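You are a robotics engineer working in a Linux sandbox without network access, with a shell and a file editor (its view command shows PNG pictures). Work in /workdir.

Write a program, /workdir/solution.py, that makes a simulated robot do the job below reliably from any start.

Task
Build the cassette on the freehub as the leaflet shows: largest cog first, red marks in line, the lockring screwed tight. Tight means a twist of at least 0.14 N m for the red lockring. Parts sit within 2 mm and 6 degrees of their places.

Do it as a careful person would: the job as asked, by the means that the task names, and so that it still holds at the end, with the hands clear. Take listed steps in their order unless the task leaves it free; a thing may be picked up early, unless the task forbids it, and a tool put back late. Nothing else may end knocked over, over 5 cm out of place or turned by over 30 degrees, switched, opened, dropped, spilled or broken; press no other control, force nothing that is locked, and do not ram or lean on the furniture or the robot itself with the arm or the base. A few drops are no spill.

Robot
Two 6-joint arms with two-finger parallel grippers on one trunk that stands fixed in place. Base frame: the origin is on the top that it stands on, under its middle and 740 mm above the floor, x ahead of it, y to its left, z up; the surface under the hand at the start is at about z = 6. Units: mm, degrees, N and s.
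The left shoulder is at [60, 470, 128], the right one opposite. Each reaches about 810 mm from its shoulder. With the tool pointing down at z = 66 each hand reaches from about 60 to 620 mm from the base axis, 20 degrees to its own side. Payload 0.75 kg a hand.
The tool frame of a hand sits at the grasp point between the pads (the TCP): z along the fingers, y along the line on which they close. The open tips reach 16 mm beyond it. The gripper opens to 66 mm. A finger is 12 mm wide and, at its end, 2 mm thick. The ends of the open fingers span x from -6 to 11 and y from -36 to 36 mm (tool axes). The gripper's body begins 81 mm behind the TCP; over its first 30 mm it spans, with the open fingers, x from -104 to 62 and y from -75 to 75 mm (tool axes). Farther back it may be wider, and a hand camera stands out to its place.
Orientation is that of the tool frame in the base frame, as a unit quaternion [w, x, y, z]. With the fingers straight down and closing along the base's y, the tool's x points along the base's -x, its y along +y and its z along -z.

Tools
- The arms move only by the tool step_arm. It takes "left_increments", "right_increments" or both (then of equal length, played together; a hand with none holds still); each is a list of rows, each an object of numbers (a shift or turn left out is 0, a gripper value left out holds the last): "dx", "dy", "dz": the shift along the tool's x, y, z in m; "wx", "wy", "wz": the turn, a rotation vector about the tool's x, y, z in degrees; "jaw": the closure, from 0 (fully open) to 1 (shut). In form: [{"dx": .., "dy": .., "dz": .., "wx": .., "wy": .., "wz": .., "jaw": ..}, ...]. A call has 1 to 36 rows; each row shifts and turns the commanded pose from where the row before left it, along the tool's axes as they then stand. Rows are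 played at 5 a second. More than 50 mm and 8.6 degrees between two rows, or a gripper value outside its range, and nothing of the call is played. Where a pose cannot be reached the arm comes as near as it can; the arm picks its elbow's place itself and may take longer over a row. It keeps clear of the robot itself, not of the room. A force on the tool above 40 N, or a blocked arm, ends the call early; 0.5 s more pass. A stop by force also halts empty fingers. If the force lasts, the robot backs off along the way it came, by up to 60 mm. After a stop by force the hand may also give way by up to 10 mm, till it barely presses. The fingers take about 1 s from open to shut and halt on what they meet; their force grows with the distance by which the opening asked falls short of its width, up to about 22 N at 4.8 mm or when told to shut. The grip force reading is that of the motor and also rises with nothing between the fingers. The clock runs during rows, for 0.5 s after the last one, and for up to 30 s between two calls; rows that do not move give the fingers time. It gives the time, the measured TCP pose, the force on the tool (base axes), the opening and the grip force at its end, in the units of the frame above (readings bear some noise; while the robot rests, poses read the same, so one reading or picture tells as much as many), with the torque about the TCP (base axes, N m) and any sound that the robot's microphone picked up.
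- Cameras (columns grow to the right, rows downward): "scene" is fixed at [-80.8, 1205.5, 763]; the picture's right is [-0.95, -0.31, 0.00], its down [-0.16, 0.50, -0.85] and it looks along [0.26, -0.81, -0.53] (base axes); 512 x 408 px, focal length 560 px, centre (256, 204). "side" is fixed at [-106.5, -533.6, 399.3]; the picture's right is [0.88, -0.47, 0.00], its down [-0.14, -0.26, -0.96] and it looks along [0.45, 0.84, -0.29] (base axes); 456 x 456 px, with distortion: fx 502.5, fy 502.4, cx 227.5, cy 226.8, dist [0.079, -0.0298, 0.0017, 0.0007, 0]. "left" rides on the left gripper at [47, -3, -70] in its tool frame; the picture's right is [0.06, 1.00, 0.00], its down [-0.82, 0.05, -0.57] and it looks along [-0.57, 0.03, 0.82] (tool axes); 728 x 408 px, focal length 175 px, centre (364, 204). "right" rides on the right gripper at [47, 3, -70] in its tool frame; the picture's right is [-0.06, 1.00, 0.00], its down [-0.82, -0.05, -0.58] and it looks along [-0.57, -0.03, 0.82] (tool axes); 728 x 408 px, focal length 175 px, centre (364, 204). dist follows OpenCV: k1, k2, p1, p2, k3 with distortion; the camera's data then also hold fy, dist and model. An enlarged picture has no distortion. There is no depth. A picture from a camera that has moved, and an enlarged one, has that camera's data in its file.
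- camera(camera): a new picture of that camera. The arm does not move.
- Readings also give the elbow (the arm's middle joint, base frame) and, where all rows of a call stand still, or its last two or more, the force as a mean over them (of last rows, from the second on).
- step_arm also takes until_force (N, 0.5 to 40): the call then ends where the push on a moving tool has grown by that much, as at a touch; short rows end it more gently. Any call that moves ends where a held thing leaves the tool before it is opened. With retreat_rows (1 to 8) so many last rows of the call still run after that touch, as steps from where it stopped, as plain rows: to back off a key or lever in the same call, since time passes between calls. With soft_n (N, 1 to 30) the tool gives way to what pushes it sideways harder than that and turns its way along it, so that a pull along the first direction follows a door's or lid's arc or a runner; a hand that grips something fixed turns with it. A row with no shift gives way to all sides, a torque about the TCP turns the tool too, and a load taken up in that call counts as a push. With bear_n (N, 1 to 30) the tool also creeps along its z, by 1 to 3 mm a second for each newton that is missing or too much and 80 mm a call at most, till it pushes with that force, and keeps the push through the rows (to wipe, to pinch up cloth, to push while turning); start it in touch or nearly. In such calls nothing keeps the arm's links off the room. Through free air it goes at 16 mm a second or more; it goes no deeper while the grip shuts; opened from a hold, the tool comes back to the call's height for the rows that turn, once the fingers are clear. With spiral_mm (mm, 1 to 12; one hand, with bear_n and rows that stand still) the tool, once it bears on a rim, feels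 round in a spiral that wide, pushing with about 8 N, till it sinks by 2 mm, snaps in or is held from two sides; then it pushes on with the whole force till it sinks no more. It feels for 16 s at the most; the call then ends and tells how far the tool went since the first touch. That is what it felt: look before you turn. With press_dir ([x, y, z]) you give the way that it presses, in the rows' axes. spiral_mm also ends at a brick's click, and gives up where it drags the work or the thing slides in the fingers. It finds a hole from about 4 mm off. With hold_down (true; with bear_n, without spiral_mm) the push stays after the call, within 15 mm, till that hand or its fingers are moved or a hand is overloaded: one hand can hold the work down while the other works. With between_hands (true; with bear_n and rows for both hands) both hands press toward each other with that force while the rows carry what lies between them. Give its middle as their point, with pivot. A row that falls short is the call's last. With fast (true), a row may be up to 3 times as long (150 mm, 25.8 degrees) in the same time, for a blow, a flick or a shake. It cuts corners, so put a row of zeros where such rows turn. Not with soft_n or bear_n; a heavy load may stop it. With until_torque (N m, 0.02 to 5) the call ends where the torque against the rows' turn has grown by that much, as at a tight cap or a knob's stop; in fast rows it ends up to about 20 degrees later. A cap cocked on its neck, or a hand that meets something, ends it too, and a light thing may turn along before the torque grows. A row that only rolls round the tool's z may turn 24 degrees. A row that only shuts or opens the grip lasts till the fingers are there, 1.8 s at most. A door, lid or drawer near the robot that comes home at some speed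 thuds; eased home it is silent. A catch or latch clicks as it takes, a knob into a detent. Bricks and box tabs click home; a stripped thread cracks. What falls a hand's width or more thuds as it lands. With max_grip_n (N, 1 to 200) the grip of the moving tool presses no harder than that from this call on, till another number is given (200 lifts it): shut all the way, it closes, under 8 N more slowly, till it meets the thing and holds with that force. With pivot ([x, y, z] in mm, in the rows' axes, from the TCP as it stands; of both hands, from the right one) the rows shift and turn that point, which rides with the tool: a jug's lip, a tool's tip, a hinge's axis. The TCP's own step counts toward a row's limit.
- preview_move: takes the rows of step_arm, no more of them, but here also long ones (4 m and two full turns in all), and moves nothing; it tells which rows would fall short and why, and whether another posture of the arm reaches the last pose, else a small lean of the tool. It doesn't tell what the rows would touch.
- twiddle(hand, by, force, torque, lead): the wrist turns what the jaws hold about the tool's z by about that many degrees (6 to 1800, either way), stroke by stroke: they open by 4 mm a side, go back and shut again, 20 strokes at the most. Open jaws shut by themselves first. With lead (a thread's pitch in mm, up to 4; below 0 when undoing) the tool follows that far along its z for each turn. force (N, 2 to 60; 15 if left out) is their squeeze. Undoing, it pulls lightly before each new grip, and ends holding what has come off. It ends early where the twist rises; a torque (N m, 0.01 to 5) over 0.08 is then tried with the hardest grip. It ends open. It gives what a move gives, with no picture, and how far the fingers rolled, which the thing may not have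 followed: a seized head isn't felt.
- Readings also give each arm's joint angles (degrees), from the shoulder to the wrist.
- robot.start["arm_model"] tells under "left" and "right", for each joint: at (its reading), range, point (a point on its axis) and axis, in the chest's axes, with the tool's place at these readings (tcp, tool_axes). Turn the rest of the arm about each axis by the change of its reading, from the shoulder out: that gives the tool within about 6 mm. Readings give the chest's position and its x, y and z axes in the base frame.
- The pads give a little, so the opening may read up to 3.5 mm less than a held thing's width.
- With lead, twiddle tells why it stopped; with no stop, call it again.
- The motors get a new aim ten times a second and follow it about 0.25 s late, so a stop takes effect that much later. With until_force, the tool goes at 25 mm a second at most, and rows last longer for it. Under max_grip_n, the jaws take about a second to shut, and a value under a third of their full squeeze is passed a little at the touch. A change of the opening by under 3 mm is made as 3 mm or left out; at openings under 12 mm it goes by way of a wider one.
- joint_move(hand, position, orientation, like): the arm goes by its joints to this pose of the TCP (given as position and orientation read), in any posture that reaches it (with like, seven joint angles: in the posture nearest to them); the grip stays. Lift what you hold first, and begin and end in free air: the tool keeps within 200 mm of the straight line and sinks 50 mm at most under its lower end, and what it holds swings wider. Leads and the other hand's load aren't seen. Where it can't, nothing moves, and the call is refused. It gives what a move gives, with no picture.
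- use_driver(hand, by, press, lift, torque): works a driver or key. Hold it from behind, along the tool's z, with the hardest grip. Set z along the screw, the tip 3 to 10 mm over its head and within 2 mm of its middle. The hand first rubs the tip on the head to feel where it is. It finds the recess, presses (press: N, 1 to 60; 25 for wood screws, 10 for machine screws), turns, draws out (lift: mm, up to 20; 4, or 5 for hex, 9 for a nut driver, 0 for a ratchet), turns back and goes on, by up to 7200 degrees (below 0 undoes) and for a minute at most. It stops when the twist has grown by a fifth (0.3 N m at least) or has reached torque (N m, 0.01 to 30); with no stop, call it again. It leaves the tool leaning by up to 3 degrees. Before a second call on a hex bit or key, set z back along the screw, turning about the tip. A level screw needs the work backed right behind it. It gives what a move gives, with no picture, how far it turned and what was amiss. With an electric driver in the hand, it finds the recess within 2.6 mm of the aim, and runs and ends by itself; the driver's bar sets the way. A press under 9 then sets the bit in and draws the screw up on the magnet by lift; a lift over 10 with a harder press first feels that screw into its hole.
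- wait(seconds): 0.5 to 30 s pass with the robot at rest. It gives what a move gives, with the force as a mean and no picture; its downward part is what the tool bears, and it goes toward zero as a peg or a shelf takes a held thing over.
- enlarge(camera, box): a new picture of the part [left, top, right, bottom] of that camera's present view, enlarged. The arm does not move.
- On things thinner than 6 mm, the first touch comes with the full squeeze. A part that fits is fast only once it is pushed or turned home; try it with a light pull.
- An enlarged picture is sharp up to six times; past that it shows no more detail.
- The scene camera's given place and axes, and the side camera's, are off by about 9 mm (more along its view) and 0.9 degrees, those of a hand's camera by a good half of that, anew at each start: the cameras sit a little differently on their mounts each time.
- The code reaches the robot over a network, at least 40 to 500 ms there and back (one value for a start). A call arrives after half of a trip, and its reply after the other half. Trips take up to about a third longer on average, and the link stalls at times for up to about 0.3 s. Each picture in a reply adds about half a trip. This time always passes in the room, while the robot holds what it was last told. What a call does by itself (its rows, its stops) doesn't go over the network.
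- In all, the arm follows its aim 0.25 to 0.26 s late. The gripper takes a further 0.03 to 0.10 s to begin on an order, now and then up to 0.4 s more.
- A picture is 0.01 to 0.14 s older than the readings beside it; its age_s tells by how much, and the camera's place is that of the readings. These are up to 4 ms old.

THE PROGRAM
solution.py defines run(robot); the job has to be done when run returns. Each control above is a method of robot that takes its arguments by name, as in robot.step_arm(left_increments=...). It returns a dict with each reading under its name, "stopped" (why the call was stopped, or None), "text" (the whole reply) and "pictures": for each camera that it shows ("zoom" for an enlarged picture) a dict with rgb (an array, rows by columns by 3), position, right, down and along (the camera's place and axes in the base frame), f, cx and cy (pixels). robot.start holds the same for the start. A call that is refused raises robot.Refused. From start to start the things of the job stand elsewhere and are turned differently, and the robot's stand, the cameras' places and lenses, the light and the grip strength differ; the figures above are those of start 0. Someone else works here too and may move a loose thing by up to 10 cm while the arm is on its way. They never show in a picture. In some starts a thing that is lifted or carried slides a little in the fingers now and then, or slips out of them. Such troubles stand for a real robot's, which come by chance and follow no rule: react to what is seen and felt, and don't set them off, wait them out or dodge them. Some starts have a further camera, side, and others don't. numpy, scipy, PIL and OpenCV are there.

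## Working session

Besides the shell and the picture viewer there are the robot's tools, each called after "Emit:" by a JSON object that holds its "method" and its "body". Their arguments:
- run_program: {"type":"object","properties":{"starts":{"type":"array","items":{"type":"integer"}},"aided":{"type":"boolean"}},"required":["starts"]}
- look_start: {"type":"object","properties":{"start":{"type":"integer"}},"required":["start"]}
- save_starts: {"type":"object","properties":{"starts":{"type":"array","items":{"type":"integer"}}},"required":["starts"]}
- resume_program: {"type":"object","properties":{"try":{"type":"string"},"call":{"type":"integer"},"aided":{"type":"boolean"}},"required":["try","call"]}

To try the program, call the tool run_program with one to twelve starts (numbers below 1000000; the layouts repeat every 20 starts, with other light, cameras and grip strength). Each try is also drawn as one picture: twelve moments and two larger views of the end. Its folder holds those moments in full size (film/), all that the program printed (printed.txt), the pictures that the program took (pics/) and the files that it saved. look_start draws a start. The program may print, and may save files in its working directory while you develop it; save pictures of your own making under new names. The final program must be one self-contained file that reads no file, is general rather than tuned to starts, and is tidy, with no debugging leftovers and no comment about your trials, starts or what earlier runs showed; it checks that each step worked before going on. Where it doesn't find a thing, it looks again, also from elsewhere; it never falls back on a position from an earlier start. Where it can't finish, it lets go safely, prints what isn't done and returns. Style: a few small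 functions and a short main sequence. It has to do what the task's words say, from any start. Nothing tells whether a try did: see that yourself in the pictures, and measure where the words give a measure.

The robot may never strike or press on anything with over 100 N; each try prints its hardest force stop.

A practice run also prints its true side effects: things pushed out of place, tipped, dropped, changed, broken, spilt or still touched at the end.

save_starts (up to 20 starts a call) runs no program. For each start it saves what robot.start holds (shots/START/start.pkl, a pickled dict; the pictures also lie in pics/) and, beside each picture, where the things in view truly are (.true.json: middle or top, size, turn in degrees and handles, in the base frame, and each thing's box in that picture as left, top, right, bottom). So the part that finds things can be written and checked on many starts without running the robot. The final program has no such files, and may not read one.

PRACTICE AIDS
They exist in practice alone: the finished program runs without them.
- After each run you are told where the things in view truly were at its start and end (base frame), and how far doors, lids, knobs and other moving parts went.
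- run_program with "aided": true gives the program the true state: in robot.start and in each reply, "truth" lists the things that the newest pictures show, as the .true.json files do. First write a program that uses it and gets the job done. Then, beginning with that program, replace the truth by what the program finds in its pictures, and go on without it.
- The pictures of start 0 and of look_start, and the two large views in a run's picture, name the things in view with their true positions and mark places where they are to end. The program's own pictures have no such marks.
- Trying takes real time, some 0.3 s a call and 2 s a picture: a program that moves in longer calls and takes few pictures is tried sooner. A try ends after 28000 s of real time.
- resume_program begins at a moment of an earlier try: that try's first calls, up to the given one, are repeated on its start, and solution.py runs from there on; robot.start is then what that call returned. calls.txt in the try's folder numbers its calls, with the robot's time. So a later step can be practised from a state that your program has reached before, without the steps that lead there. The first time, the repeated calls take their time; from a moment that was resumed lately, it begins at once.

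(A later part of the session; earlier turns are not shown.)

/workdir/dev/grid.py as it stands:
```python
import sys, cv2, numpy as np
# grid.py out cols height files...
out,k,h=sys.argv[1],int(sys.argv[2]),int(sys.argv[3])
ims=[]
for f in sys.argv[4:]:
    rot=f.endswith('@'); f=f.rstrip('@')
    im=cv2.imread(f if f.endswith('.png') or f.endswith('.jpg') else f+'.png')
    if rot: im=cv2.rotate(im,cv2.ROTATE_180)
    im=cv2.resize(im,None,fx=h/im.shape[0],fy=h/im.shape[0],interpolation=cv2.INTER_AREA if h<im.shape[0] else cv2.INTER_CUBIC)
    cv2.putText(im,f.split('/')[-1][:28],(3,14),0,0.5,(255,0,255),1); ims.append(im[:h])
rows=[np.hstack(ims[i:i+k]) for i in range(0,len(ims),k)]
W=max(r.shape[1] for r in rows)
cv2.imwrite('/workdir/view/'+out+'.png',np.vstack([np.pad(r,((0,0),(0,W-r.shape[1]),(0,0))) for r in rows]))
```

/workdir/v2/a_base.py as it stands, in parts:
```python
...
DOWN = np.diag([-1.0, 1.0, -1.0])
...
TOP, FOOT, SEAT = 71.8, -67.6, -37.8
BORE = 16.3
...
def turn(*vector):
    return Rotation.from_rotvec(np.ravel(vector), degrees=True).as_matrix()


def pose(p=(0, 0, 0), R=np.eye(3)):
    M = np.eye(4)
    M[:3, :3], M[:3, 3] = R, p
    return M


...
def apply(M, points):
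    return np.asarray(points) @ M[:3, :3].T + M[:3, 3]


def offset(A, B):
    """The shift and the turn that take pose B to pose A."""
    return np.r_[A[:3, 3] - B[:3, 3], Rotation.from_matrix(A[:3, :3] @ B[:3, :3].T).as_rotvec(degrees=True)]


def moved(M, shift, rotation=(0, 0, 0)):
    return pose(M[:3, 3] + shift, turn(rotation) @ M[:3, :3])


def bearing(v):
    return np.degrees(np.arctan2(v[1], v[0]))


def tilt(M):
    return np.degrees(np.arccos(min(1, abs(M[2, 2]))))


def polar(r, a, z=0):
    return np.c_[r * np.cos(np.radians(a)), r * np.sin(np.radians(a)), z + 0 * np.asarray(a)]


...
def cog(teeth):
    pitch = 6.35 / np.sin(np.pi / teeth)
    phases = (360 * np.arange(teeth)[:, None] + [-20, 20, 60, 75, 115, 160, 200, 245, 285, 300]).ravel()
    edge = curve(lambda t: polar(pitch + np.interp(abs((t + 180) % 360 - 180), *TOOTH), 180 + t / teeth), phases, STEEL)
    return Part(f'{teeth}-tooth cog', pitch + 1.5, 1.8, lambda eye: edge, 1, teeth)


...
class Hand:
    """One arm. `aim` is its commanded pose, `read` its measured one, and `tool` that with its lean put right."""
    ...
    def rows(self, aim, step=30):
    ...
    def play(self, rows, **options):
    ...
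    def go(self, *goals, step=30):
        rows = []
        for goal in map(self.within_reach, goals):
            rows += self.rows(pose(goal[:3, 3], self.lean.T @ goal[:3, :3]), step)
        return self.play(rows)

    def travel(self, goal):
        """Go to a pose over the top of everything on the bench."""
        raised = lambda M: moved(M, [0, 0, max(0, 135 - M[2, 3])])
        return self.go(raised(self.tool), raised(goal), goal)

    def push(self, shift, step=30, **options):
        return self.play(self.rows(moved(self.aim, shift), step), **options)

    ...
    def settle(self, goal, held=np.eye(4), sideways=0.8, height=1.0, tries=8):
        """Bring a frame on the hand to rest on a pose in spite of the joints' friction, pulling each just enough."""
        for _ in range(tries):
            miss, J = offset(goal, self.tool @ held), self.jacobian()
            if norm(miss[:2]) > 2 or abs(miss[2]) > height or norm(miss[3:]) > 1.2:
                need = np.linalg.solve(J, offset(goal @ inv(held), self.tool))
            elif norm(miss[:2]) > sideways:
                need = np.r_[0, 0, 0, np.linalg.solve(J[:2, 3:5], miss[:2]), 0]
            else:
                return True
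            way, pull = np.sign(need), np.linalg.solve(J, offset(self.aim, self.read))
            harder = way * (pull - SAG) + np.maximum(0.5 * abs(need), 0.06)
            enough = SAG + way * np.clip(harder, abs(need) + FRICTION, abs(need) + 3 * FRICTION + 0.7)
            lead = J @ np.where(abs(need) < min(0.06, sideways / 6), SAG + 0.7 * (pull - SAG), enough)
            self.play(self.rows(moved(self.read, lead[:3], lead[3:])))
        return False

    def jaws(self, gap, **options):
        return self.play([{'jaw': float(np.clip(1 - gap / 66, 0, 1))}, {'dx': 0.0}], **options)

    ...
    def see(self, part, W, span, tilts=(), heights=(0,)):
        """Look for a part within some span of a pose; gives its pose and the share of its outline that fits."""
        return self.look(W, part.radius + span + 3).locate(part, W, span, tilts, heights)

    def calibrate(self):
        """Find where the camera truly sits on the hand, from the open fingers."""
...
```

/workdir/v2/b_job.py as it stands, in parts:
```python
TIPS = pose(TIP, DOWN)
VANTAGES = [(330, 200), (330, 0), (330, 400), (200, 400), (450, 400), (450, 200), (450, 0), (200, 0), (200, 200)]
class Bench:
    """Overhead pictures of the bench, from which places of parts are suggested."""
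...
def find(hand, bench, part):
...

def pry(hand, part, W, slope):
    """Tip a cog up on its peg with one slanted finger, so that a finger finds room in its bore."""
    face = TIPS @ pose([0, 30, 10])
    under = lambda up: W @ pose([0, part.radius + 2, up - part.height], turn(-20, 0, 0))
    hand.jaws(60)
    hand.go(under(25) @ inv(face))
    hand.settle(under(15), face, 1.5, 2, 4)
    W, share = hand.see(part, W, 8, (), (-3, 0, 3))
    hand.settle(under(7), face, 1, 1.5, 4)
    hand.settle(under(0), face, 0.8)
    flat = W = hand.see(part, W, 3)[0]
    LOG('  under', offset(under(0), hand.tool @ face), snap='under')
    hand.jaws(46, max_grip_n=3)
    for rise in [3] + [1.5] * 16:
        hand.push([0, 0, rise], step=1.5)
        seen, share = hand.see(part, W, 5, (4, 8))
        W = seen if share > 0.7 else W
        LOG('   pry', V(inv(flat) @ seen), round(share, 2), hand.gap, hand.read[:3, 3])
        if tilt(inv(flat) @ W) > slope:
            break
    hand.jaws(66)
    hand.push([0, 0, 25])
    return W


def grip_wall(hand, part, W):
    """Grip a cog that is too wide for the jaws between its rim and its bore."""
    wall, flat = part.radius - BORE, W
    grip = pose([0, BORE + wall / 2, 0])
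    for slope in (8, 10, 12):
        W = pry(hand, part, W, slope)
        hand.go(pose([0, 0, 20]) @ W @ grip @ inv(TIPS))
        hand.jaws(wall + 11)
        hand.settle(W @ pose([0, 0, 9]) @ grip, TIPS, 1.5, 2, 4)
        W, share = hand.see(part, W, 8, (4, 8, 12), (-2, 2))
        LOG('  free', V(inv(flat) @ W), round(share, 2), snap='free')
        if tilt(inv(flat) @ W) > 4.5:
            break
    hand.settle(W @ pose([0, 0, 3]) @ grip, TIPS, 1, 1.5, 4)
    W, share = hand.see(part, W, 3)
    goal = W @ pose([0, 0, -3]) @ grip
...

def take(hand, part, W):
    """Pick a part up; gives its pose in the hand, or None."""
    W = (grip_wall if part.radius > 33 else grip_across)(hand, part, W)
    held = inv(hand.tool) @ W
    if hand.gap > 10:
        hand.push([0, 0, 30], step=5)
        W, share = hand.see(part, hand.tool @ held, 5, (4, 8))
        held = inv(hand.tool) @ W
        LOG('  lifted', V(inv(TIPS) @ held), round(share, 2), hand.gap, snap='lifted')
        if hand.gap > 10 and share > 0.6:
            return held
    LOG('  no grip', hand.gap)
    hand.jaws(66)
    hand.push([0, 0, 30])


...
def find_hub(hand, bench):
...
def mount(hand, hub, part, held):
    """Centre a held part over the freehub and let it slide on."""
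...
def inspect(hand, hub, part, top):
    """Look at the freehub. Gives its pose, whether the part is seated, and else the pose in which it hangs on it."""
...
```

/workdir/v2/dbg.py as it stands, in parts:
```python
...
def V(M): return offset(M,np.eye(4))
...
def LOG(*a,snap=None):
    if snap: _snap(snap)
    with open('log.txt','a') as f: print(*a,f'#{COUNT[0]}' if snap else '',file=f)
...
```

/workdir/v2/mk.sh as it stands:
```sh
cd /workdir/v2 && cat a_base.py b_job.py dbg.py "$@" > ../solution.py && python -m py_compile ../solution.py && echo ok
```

Emit:
{"method": "run_program", "body": {"starts": [0,1,2]}}

```text
start 0: the program ran to its end; ended at 124 s after 93 calls; force stops 0; side effects: none; picture: runs/018_start0/film.png
truly, at the start (base frame, mm): gold base shim middle [295.0, 30.0, 21.0], turned -90.0 degrees; nineteen-tooth cog middle [245.0, 355.0, 21.0], turned -98.0 degrees; black cog spacer middle [225.0, 100.0, 21.0], turned -90.0 degrees; eighteen-tooth cog middle [455.0, 145.0, 21.0], turned -91.0 degrees; black cog spacer middle [225.0, 30.0, 21.0], turned -90.0 degrees; seventeen-tooth cog middle [350.0, 465.0, 21.0], turned -84.0 degrees; black cog spacer middle [225.0, -40.0, 21.0], turned -90.0 degrees; sixteen-tooth cog middle [455.0, 355.0, 21.0], turned -94.0 degrees; black cog spacer middle [295.0, 100.0, 21.0], turned -90.0 degrees; fifteen-tooth cog middle [455.0, 45.0, 21.0], turned -87.0 degrees; black cog spacer middle [295.0, -40.0, 21.0], turned -90.0 degrees; fourteen-tooth cog middle [455.0, 465.0, 21.0], turned -97.0 degrees; black cog spacer middle [365.0, 100.0, 21.0], turned -90.0 degrees; thirteen-tooth cog middle [245.0, 465.0, 21.0], turned -90.0 degrees; black cog spacer middle [365.0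, 30.0, 21.0], turned -90.0 degrees; twelve-tooth cog middle [350.0, 355.0, 21.0], turned -83.0 degrees
truly, at the end (base frame, mm): gold base shim middle [310.0, 215.0, 35.0], turned -94.0 degrees; nineteen-tooth cog middle [243.0, 352.0, 22.0], turned -97.0 degrees; black cog spacer middle [225.0, 100.0, 21.0], turned -90.0 degrees; eighteen-tooth cog middle [455.0, 145.0, 21.0], turned -91.0 degrees; black cog spacer middle [225.0, 30.0, 21.0], turned -90.0 degrees; seventeen-tooth cog middle [350.0, 465.0, 21.0], turned -84.0 degrees; black cog spacer middle [225.0, -40.0, 21.0], turned -90.0 degrees; sixteen-tooth cog middle [455.0, 355.0, 21.0], turned -94.0 degrees; black cog spacer middle [295.0, 100.0, 21.0], turned -90.0 degrees; fifteen-tooth cog middle [455.0, 45.0, 21.0], turned -87.0 degrees; black cog spacer middle [295.0, -40.0, 21.0], turned -90.0 degrees; fourteen-tooth cog middle [455.0, 465.0, 21.0], turned -97.0 degrees; black cog spacer middle [365.0, 100.0, 21.0], turned -90.0 degrees; thirteen-tooth cog middle [245.0, 465.0, 21.0], turned -90.0 degrees; black cog spacer middle [365.0, 30.0, 21.0], turned -90.0 degrees; twelve-tooth cog middle [350.0, 355.0, 21.0], turned -83.0 degrees

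start 1: the program ran to its end; ended at 205 s after 158 calls; force stops 1, the hardest at 46 N; side effects: none; picture: runs/018_start1/film.png
truly, at the start (base frame, mm): gold base shim middle [295.0, -20.0, 21.0], turned -90.0 degrees; nineteen-tooth cog middle [245.0, 305.0, 21.0], turned -98.0 degrees; black cog spacer middle [225.0, 50.0, 21.0], turned -90.0 degrees; eighteen-tooth cog middle [455.0, 95.0, 21.0], turned -91.0 degrees; black cog spacer middle [225.0, -20.0, 21.0], turned -90.0 degrees; seventeen-tooth cog middle [350.0, 415.0, 21.0], turned -84.0 degrees; black cog spacer middle [225.0, -90.0, 21.0], turned -90.0 degrees; sixteen-tooth cog middle [455.0, 305.0, 21.0], turned -94.0 degrees; black cog spacer middle [295.0, 50.0, 21.0], turned -90.0 degrees; fifteen-tooth cog middle [455.0, -5.0, 21.0], turned -87.0 degrees; black cog spacer middle [295.0, -90.0, 21.0], turned -90.0 degrees; fourteen-tooth cog middle [455.0, 415.0, 21.0], turned -97.0 degrees; black cog spacer middle [365.0, 50.0, 21.0], turned -90.0 degrees; thirteen-tooth cog middle [245.0, 415.0, 21.0], turned -90.0 degrees; black cog spacer middle [365.0, -20.0, 21.0], turned -90.0 degrees; twelve-tooth cog middle [350.0, 305.0, 21.0], turned -83.0 degrees
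truly, at the end (base frame, mm): gold base shim middle [310.0, 165.0, 35.0], turned -89.0 degrees; nineteen-tooth cog middle [247.0, 309.0, 21.0], turned -96.0 degrees; black cog spacer middle [225.0, 50.0, 21.0], turned -90.0 degrees; eighteen-tooth cog middle [455.0, 95.0, 21.0], turned -91.0 degrees; black cog spacer middle [225.0, -20.0, 21.0], turned -90.0 degrees; seventeen-tooth cog middle [350.0, 415.0, 21.0], turned -84.0 degrees; black cog spacer middle [225.0, -90.0, 21.0], turned -90.0 degrees; sixteen-tooth cog middle [455.0, 305.0, 21.0], turned -94.0 degrees; black cog spacer middle [295.0, 50.0, 21.0], turned -90.0 degrees; fifteen-tooth cog middle [455.0, -5.0, 21.0], turned -87.0 degrees; black cog spacer middle [295.0, -90.0, 21.0], turned -90.0 degrees; fourteen-tooth cog middle [455.0, 415.0, 21.0], turned -97.0 degrees; black cog spacer middle [365.0, 50.0, 21.0], turned -90.0 degrees; thirteen-tooth cog middle [245.0, 417.0, 22.0], turned -93.0 degrees; black cog spacer middle [365.0, -20.0, 21.0], turned -90.0 degrees; twelve-tooth cog middle [350.0, 305.0, 21.0], turned -83.0 degrees

start 2: the program ran to its end; ended at 177 s after 104 calls; force stops 3, the hardest at 47 N; side effects: none; picture: runs/018_start2/film.png
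truly, at the start (base frame, mm): gold base shim middle [295.0, 30.0, 21.0], turned -90.0 degrees; nineteen-tooth cog middle [245.0, 355.0, 21.0], turned -98.0 degrees; black cog spacer middle [225.0, 100.0, 21.0], turned -90.0 degrees; eighteen-tooth cog middle [455.0, 145.0, 21.0], turned -91.0 degrees; black cog spacer middle [225.0, 30.0, 21.0], turned -90.0 degrees; seventeen-tooth cog middle [350.0, 465.0, 21.0], turned -84.0 degrees; black cog spacer middle [225.0, -40.0, 21.0], turned -90.0 degrees; sixteen-tooth cog middle [455.0, 355.0, 21.0], turned -94.0 degrees; black cog spacer middle [295.0, 100.0, 21.0], turned -90.0 degrees; fifteen-tooth cog middle [455.0, 45.0, 21.0], turned -87.0 degrees; black cog spacer middle [295.0, -40.0, 21.0], turned -90.0 degrees; fourteen-tooth cog middle [455.0, 465.0, 21.0], turned -97.0 degrees; black cog spacer middle [365.0, 100.0, 21.0], turned -90.0 degrees; thirteen-tooth cog middle [245.0, 465.0, 21.0], turned -90.0 degrees; black cog spacer middle [365.0, 30.0, 21.0], turned -90.0 degrees; twelve-tooth cog middle [350.0, 355.0, 21.0], turned -83.0 degrees
truly, at the end (base frame, mm): gold base shim middle [310.0, 215.0, 35.0], turned -96.0 degrees; nineteen-tooth cog middle [244.0, 362.0, 20.0], turned -105.0 degrees; black cog spacer middle [225.0, 100.0, 21.0], turned -90.0 degrees; eighteen-tooth cog middle [455.0, 145.0, 21.0], turned -91.0 degrees; black cog spacer middle [225.0, 30.0, 21.0], turned -90.0 degrees; seventeen-tooth cog middle [350.0, 465.0, 21.0], turned -84.0 degrees; black cog spacer middle [225.0, -40.0, 21.0], turned -90.0 degrees; sixteen-tooth cog middle [455.0, 355.0, 21.0], turned -94.0 degrees; black cog spacer middle [295.0, 100.0, 21.0], turned -90.0 degrees; fifteen-tooth cog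 middle [455.0, 45.0, 21.0], turned -87.0 degrees; black cog spacer middle [295.0, -40.0, 21.0], turned -90.0 degrees; fourteen-tooth cog middle [455.0, 465.0, 21.0], turned -97.0 degrees; black cog spacer middle [365.0, 100.0, 21.0], turned -90.0 degrees; thirteen-tooth cog middle [245.0, 465.0, 21.0], turned -90.0 degrees; black cog spacer middle [365.0, 30.0, 21.0], turned -90.0 degrees; twelve-tooth cog middle [350.0, 355.0, 21.0], turned -83.0 degrees
```

```bash
cd /workdir && for s in 0 1 2; do cut -c1-140 runs/018_start$s/log.txt | awk '/19-tooth cog 0/{f=1} f{print}' | grep -v "SEAT\|HUNG\|  hub"; echo ======; done
```

```text
19-tooth cog 0 51.0 32 
  place 19-tooth cog (330, 200) [238.68 355.11  25.14  -0.08  -0.04  -5.68] 1.0 
  found [242.16 356.86  22.84  -0.47  -0.29  -5.13] 1.0 #9
  under [-0.01 -1.54 -0.2  -0.03  0.1   0.25] #10
   pry [ 0.1  -0.16  0.55  1.6   0.16  1.8 ] 1.0 45.8 [250.2  372.07  39.55] 
   pry [-0.07 -0.54  1.15  2.93  0.3   2.64] 0.99 45.5 [249.36 371.87  40.97] 
   pry [ 0.08 -0.42  1.54  4.2   0.4   3.36] 0.99 45.5 [249.02 372.14  42.1 ] 
   pry [ 0.01 -1.2   1.9   5.81  0.49  4.09] 0.99 45.3 [248.41 371.55  43.49] 
   pry [-0.1  -1.81  1.42 10.72 -1.53  3.7 ] 0.98 44.9 [248.22 370.47  44.75] 
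  free [ 0.96 -2.07  0.76 11.13 -2.02  4.77] 1.0 #11
  down False [-0.55  0.37 -0.72  0.16  0.03  0.2 ] [-0.4, 0.1, -0.7] 
  no grip 0.0 
======
19-tooth cog 0 94.8 66 
  place 19-tooth cog (330, 200) [243.01 307.25  24.14  -0.61  -0.21  -8.25] 1.0 
  found [240.88 306.76  23.57  -0.46  -0.86  -6.64] 1.0 #13
  under [ 2.14  1.37 -2.57 -1.52 -0.71 -3.56] #14
   pry [-0.19 -2.63 -1.09 -9.35  2.07 -7.91] 0.16 45.5 [250.86 321.91  39.29] 
   pry [-1.2  -4.43 -0.44 -5.51  2.05 -4.32] 0.2 45.5 [249.87 322.01  39.26] 
   pry [-0.94 -4.74 -0.31 -8.48  1.06 -3.99] 0.2 45.5 [247.44 322.12  39.63] 
   pry [-1.06 -4.57  0.03 -8.72  1.64 -4.2 ] 0.19 45.5 [246.79 322.14  40.43] 
   pry [-1.28 -4.54  0.8  -8.88  1.94 -4.3 ] 0.19 45.5 [245.63 322.58  42.06] 
   pry [-1.38 -4.55  0.66 -8.61  2.02 -4.33] 0.22 45.5 [245.4  322.64  42.81] 
   pry [-0.23 -4.58  0.59 -8.63  2.95 -4.44] 0.18 45.5 [245.45 322.72  44.45] 
   pry [-1.1  -4.73  0.84 -8.57  2.16 -4.4 ] 0.22 45.5 [245.22 322.61  45.64] 
   pry [-1.21 -4.88  0.43 -8.29  1.63 -4.45] 0.22 45.5 [244.54 322.72  47.29] 
   pry [-0.53 -5.16 -1.47 -4.86  0.26 -3.69] 0.2 45.5 [244.96 322.12  49.09] 
   pry [-1.04 -4.99 -0.03 -4.61  1.78 -4.05] 0.17 45.5 [245.06 322.    49.98] 
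   pry [-0.51 -5.04 -1.07 -4.62  1.15 -3.98] 0.16 45.5 [245.12 322.16  51.34] 
   pry [-0.99 -4.92 -0.56 -3.9   2.05 -3.9 ] 0.18 45.5 [245.22 322.17  51.94] 
   pry [-2.06 -4.99 -0.13 -6.15 -1.36 -4.64] 0.21 45.5 [246.07 321.8   55.06] 
   pry [-2.2  -4.9   0.64 -5.59 -0.45 -4.69] 0.21 45.5 [245.54 322.05  56.14] 
   pry [-2.41 -5.04  0.16 -5.4  -0.92 -4.45] 0.17 45.5 [245.05 322.03  57.01] 
   pry [-1.76 -5.   -0.45 -4.04 -1.97 -4.12] 0.15 45.5 [245.25 322.05  59.1 ] 
  free [  3.01   5.33   4.06 -10.4   -5.5    4.08] 0.2 #15
   STOP left stopped in row 2 (left hand): the force on the tool passed its limit at 46 N (the readings are from after the stop); the comman
  down False [ 2.21  1.35 -1.23  0.1   0.09  1.13] [-1.6, 4.6, 17.3] 
  no grip 0.0 
======
19-tooth cog 0 89.1 47 
  place 19-tooth cog (330, 200) [245.23 354.76  24.57  -0.12  -0.07  -9.32] 1.0 
  found [241.9  352.31  23.05  -0.19  -1.07  -8.18] 1.0 #9
  under [  7.24   0.22   0.13   1.    -1.19 -13.63] #10
   pry [ -0.88   5.21  -0.48 -18.57  -7.32   8.65] 0.97 46.9 [251.22 369.01  42.46] 
  free [  4.55  10.58   0.26 -18.04  -8.77  -4.91] 1.0 #11
   STOP left stopped in row 2 (left hand): the force on the tool passed its limit at 47 N (the readings are from after the stop); the comman
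   STOP left stopped in row 2 (left hand): the force on the tool passed its limit at 44 N (the readings are from after the stop); the comman
   STOP left stopped in row 2 (left hand): the force on the tool passed its limit at 44 N (the readings are from after the stop); the comman
  down False [-1.49  0.12 -4.61  0.61  0.54  0.14] [-4.5, 1.0, 5.1] 
  no grip 0.0 
======
```

```bash
cd /workdir && python dev/grid.py a 3 380 runs/018_start0/010_under.jpg runs/018_start0/011_free.jpg runs/018_start1/014_under.jpg runs/018_start1/015_free.jpg runs/018_start2/010_under.jpg runs/018_start2/011_free.jpg
```

```text
(no output)
```

View /workdir/view/a.png

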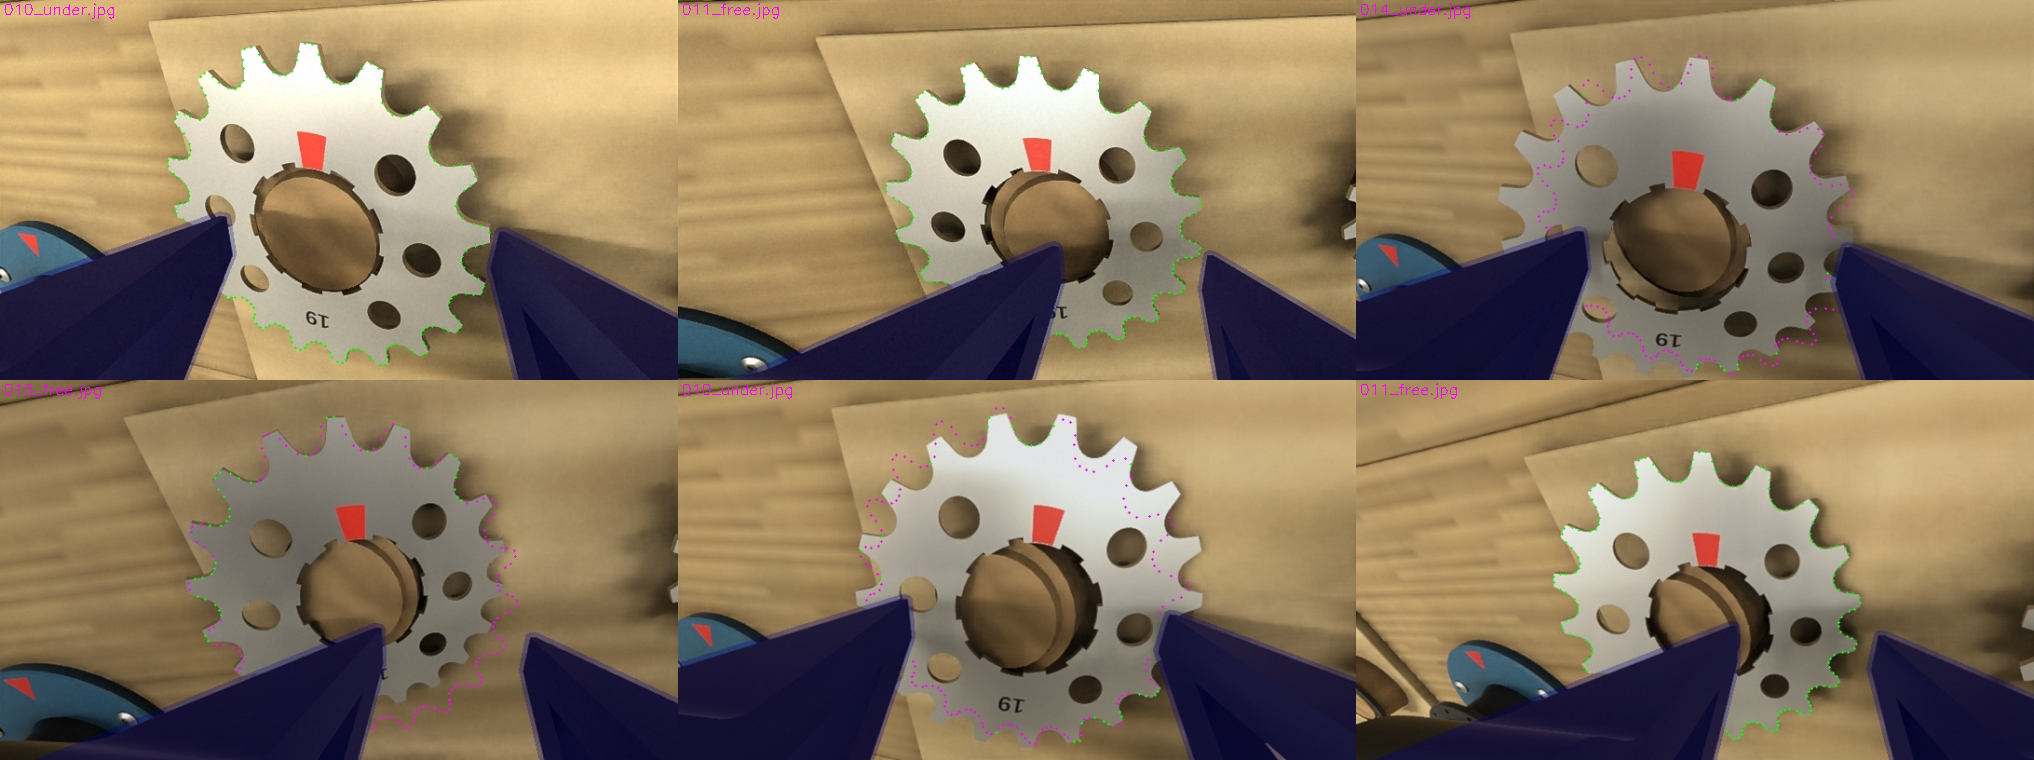

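```bash
cd /workdir/v2 && python - <<'E'
s=open('a_base.py').read()
s=s.replace('''            self.play(self.rows(moved(self.read, lead[:3], lead[3:])))
        return False
''','''            reply = self.play(self.rows(moved(self.read, lead[:3], lead[3:])))
            if reply['stopped'] or norm(reply[self.side + '_wrist_force']) > 22:
                self.play(self.rows(self.read))
                break
        return False
''')
open('a_base.py','w').write(s)
s=open('b_job.py').read()
old=s[s.index('def pry('):s.index('def take(')]
s=s.replace(old,'''def pry(hand, part, W, slope):
    """Tip a cog up on its peg with one slanted finger, so that a finger finds room in its bore."""
    face = TIPS @ pose([0, 33, 10])
    beside = lambda up: W @ pose([0, part.radius, -part.height], turn(-20, 0, 0)) @ pose([0, 4, up])
    hand.jaws(66)
    hand.go(beside(35) @ inv(face))
    hand.settle(beside(18), face, 1.5, 2, 4)
    W = hand.see(part, W, 8, (), (-3, 0, 3))[0]
    hand.settle(beside(7), face, 1.2, 2, 4)
    hand.settle(beside(0), face, 0.8)
    flat = W = hand.see(part, W, 3)[0]
    LOG('  under', offset(beside(0), hand.tool @ face), snap='under')
    hand.jaws(48, max_grip_n=3)
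    for rise in [3] + [1.5] * 12:
        hand.push([0, 0, rise], step=1.5)
        seen, share = hand.see(part, W, 5, (4, 8))
        W = seen if share > 0.7 else W
        LOG('   pry', V(inv(flat) @ seen), round(share, 2), hand.gap, hand.read[:3, 3])
        if tilt(inv(flat) @ W) > slope:
            break
    hand.jaws(66)
    hand.push([0, 0, 25])
    return W


def high_wall(part, W, up):
    """Upright fingertips astride the highest stretch of a cog's wall, so far above the edge of its bore."""
    way = 90 + 20 * round((bearing(W[2, :2]) - 90) / 20) if tilt(W) > 3 else 90
    bore, rim = apply(W, polar(np.array([BORE - 0.8, part.radius - 0.6]), way, np.zeros(2)))
    return pose([*(bore + rim)[:2] / 2, bore[2] + up], turn(0, 0, bearing(rim - bore) % 180 - 90))


def grip_wall(hand, part, W):
    """Grip a cog that is too wide for the jaws between its rim and its bore."""
    flat = W
    for slope in (8, 10, 12):
        if tilt(W) < 5:
            W = pry(hand, part, W, slope)
        hand.go(high_wall(part, W, 25) @ inv(TIPS))
        hand.jaws(part.radius - BORE + 10)
        hand.settle(high_wall(part, W, 12), TIPS, 1.5, 2, 4)
        W, share = hand.see(part, W, 8, (5, 10, 15), (-2, 2))
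        LOG('  free', V(inv(flat) @ W), round(share, 2), snap='free')
        if tilt(W) > 5:
            break
    hand.settle(high_wall(part, W, 3), TIPS, 1, 1.5, 4)
    W, share = hand.see(part, W, 3)
    goal = high_wall(part, W, -4.2)
    ok = hand.settle(goal, TIPS, 1, 0.5, 6)
    LOG('  down', ok, offset(goal, hand.tool @ TIPS), 'over flat', (hand.tool @ TIPS)[2, 3] - flat[2, 3], hand.reply['left_wrist_force'])
    hand.jaws(0, max_grip_n=200)
    return W


''')
open('b_job.py','w').write(s)
E
cat > x2.py <<'E'
def run(robot):
    left, right = Hand(robot, 'left'), Hand(robot, 'right')
    left.calibrate(); right.travel(pose([300, -330, 260], DOWN))
    bench = Bench(left, VANTAGES); hub = find_hub(left, bench); top = SEAT
    for N in (19,18,17,16):
        part=cog(N); top+=part.height; LOG(part.name,left.reply['time'],CALLS[0])
        W=find(left,bench,part)
        held=None if W is None else take(left,part,W)
        if held is None: top-=part.height; continue
        mount(left,hub,part,held); hub,ok,W=inspect(left,hub,part,top)
        if not ok: return
E
sh mk.sh x2.py
```

```text
ok
```

Emit:
{"method": "run_program", "body": {"starts": [0,1,2]}}

```text
start 0: the program ran to its end; ended at 143 s after 114 calls; force stops 0; side effects: none; picture: runs/019_start0/film.png
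truly, at the start (base frame, mm): gold base shim middle [295.0, 30.0, 21.0], turned -90.0 degrees; nineteen-tooth cog middle [245.0, 355.0, 21.0], turned -98.0 degrees; black cog spacer middle [225.0, 100.0, 21.0], turned -90.0 degrees; eighteen-tooth cog middle [455.0, 145.0, 21.0], turned -91.0 degrees; black cog spacer middle [225.0, 30.0, 21.0], turned -90.0 degrees; seventeen-tooth cog middle [350.0, 465.0, 21.0], turned -84.0 degrees; black cog spacer middle [225.0, -40.0, 21.0], turned -90.0 degrees; sixteen-tooth cog middle [455.0, 355.0, 21.0], turned -94.0 degrees; black cog spacer middle [295.0, 100.0, 21.0], turned -90.0 degrees; fifteen-tooth cog middle [455.0, 45.0, 21.0], turned -87.0 degrees; black cog spacer middle [295.0, -40.0, 21.0], turned -90.0 degrees; fourteen-tooth cog middle [455.0, 465.0, 21.0], turned -97.0 degrees; black cog spacer middle [365.0, 100.0, 21.0], turned -90.0 degrees; thirteen-tooth cog middle [245.0, 465.0, 21.0], turned -90.0 degrees; black cog spacer middle [365.0, 30.0, 21.0], turned -90.0 degrees; twelve-tooth cog middle [350.0, 355.0, 21.0], turned -83.0 degrees
truly, at the end (base frame, mm): gold base shim middle [295.0, 30.0, 21.0], turned -90.0 degrees; nineteen-tooth cog middle [312.0, 213.0, 73.0], turned -92.0 degrees; black cog spacer middle [225.0, 100.0, 21.0], turned -90.0 degrees; eighteen-tooth cog middle [455.0, 145.0, 21.0], turned -91.0 degrees; black cog spacer middle [225.0, 30.0, 21.0], turned -90.0 degrees; seventeen-tooth cog middle [350.0, 465.0, 21.0], turned -84.0 degrees; black cog spacer middle [225.0, -40.0, 21.0], turned -90.0 degrees; sixteen-tooth cog middle [455.0, 355.0, 21.0], turned -94.0 degrees; black cog spacer middle [295.0, 100.0, 21.0], turned -90.0 degrees; fifteen-tooth cog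 middle [455.0, 45.0, 21.0], turned -87.0 degrees; black cog spacer middle [295.0, -40.0, 21.0], turned -90.0 degrees; fourteen-tooth cog middle [455.0, 465.0, 21.0], turned -97.0 degrees; black cog spacer middle [365.0, 100.0, 21.0], turned -90.0 degrees; thirteen-tooth cog middle [245.0, 465.0, 21.0], turned -90.0 degrees; black cog spacer middle [365.0, 30.0, 21.0], turned -90.0 degrees; twelve-tooth cog middle [350.0, 355.0, 21.0], turned -83.0 degrees

start 1: the program ran to its end; ended at 339 s after 279 calls; force stops 0; side effects: none; picture: runs/019_start1/film.png
truly, at the start (base frame, mm): gold base shim middle [295.0, -20.0, 21.0], turned -90.0 degrees; nineteen-tooth cog middle [245.0, 305.0, 21.0], turned -98.0 degrees; black cog spacer middle [225.0, 50.0, 21.0], turned -90.0 degrees; eighteen-tooth cog middle [455.0, 95.0, 21.0], turned -91.0 degrees; black cog spacer middle [225.0, -20.0, 21.0], turned -90.0 degrees; seventeen-tooth cog middle [350.0, 415.0, 21.0], turned -84.0 degrees; black cog spacer middle [225.0, -90.0, 21.0], turned -90.0 degrees; sixteen-tooth cog middle [455.0, 305.0, 21.0], turned -94.0 degrees; black cog spacer middle [295.0, 50.0, 21.0], turned -90.0 degrees; fifteen-tooth cog middle [455.0, -5.0, 21.0], turned -87.0 degrees; black cog spacer middle [295.0, -90.0, 21.0], turned -90.0 degrees; fourteen-tooth cog middle [455.0, 415.0, 21.0], turned -97.0 degrees; black cog spacer middle [365.0, 50.0, 21.0], turned -90.0 degrees; thirteen-tooth cog middle [245.0, 415.0, 21.0], turned -90.0 degrees; black cog spacer middle [365.0, -20.0, 21.0], turned -90.0 degrees; twelve-tooth cog middle [350.0, 305.0, 21.0], turned -83.0 degrees
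truly, at the end (base frame, mm): gold base shim middle [295.0, -20.0, 21.0], turned -90.0 degrees; nineteen-tooth cog middle [285.0, 219.0, 17.0], turned -85.0 degrees; black cog spacer middle [225.0, 50.0, 21.0], turned -90.0 degrees; eighteen-tooth cog middle [455.0, 95.0, 21.0], turned -91.0 degrees; black cog spacer middle [225.0, -20.0, 21.0], turned -90.0 degrees; seventeen-tooth cog middle [350.0, 415.0, 21.0], turned -84.0 degrees; black cog spacer middle [225.0, -90.0, 21.0], turned -90.0 degrees; sixteen-tooth cog middle [455.0, 305.0, 21.0], turned -94.0 degrees; black cog spacer middle [295.0, 50.0, 21.0], turned -90.0 degrees; fifteen-tooth cog middle [455.0, -5.0, 21.0], turned -87.0 degrees; black cog spacer middle [295.0, -90.0, 21.0], turned -90.0 degrees; fourteen-tooth cog middle [455.0, 415.0, 21.0], turned -97.0 degrees; black cog spacer middle [365.0, 50.0, 21.0], turned -90.0 degrees; thirteen-tooth cog middle [245.0, 415.0, 21.0], turned -90.0 degrees; black cog spacer middle [365.0, -20.0, 21.0], turned -90.0 degrees; twelve-tooth cog middle [350.0, 305.0, 21.0], turned -83.0 degrees

start 2: the program ran to its end; ended at 246 s after 157 calls; force stops 0; side effects: none; picture: runs/019_start2/film.png
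truly, at the start (base frame, mm): gold base shim middle [295.0, 30.0, 21.0], turned -90.0 degrees; nineteen-tooth cog middle [245.0, 355.0, 21.0], turned -98.0 degrees; black cog spacer middle [225.0, 100.0, 21.0], turned -90.0 degrees; eighteen-tooth cog middle [455.0, 145.0, 21.0], turned -91.0 degrees; black cog spacer middle [225.0, 30.0, 21.0], turned -90.0 degrees; seventeen-tooth cog middle [350.0, 465.0, 21.0], turned -84.0 degrees; black cog spacer middle [225.0, -40.0, 21.0], turned -90.0 degrees; sixteen-tooth cog middle [455.0, 355.0, 21.0], turned -94.0 degrees; black cog spacer middle [295.0, 100.0, 21.0], turned -90.0 degrees; fifteen-tooth cog middle [455.0, 45.0, 21.0], turned -87.0 degrees; black cog spacer middle [295.0, -40.0, 21.0], turned -90.0 degrees; fourteen-tooth cog middle [455.0, 465.0, 21.0], turned -97.0 degrees; black cog spacer middle [365.0, 100.0, 21.0], turned -90.0 degrees; thirteen-tooth cog middle [245.0, 465.0, 21.0], turned -90.0 degrees; black cog spacer middle [365.0, 30.0, 21.0], turned -90.0 degrees; twelve-tooth cog middle [350.0, 355.0, 21.0], turned -83.0 degrees
truly, at the end (base frame, mm): gold base shim middle [295.0, 30.0, 21.0], turned -90.0 degrees; nineteen-tooth cog middle [310.0, 213.0, 73.0], turned -90.0 degrees; black cog spacer middle [225.0, 100.0, 21.0], turned -90.0 degrees; eighteen-tooth cog middle [455.0, 145.0, 21.0], turned -91.0 degrees; black cog spacer middle [225.0, 30.0, 21.0], turned -90.0 degrees; seventeen-tooth cog middle [350.0, 465.0, 21.0], turned -84.0 degrees; black cog spacer middle [225.0, -40.0, 21.0], turned -90.0 degrees; sixteen-tooth cog middle [455.0, 355.0, 21.0], turned -94.0 degrees; black cog spacer middle [295.0, 100.0, 21.0], turned -90.0 degrees; fifteen-tooth cog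 middle [455.0, 45.0, 21.0], turned -87.0 degrees; black cog spacer middle [295.0, -40.0, 21.0], turned -90.0 degrees; fourteen-tooth cog middle [455.0, 465.0, 21.0], turned -97.0 degrees; black cog spacer middle [365.0, 100.0, 21.0], turned -90.0 degrees; thirteen-tooth cog middle [245.0, 465.0, 21.0], turned -90.0 degrees; black cog spacer middle [365.0, 30.0, 21.0], turned -90.0 degrees; twelve-tooth cog middle [350.0, 355.0, 21.0], turned -83.0 degrees
```

```bash
cd /workdir && cat > v2/lg.sh <<'E'
# lg.sh run pattern : filtered logs of a run's tries
for d in /workdir/runs/$1_start*; do echo "== $d"; grep -E "$2" $d/log.txt | sed -E 's/ +/ /g; s/\[ /[/g' | cut -c1-${3:-120}; done
E
sh v2/lg.sh 019 "cog|under|free|down|lifted|grip|RELEASE|HUNG|STOP" | grep -v place
```

```text
== /workdir/runs/019_start0
19-tooth cog 11.9 6 
 under [-0.34 -0.53 -0.57 0.19 0.27 0.15] #4
 free [1.03 -2.83 0.35 8.1 -1.42 3. ] 0.98 #5
 down False [-1.49 0.59 -1.23 0.18 0.33 -0.18] over flat -0.5400875338603797 [-1.9, 3.4, 13.7] 
 lifted [-0.63 -26.96 1.12 8.75 1.19 20.78] 0.97 23.0 #6
 RELEASE 19-tooth cog [-0.02 0.11 0.26 -0.44 -0.12 -0.07] 
 SEAT 19-tooth cog [-0.06 0.15 -0.22 -0.09 0.08 0.26] 0.02 #13
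 HUNG [1.11 -2.3 2.96 9.36 9.98 -0.99] 0.81 #14
== /workdir/runs/019_start1
19-tooth cog 12.6 6 
 under [-0.91 0.26 -1.04 0.17 0.46 0.36] #4
 free [-0.15 -3.65 -0.15 11.33 -4.14 -0.61] 0.96 #5
 down True [-0.14 0.85 -0.25 0.07 0.04 0.27] over flat -0.5806927355854263 [0.5, -0.4, -0.6] 
 lifted [-0.14 -26.66 0.44 11.82 -4.09 19.41] 0.9 22.6 #6
 STOP left stopped in row 10 (left hand): the held thing left the tool; the commanded pose is now the measured one [323.
 RELEASE 19-tooth cog [13.28 13.55 -1.92 3.24 -3.41 8.87] 
 SEAT 19-tooth cog [-0.04 0.09 0.17 0.07 0.02 -7.78] 0.03 #21
 HUNG [21.02 3.08 -27.04 -7.66 9.26 -4.77] 0.05 #22
== /workdir/runs/019_start2
19-tooth cog 15.5 6 
 under [-1.44 0.76 0.48 0.22 0.38 0.22] #4
 free [-0.55 -2.91 0.19 10.63 -3.41 1.15] 0.99 #5
 down False [0.61 1.67 -0.49 0.41 -0.02 -0.13] over flat -0.4493460304105277 [-1.0, -0.5, 0.9] 
 lifted [-0.23 -26.39 -0.46 15.16 -6.75 19.91] 0.9 22.4 #6
 RELEASE 19-tooth cog [-0.06 -0.18 -0.61 0.34 -0.33 0.04] 
 SEAT 19-tooth cog [-0.01 -0.12 0.14 -0.11 -0.04 -0.39] 0.05 #13
 HUNG [-1.09 -2.01 3.15 8.41 0.63 -0.16] 0.87 #14
```

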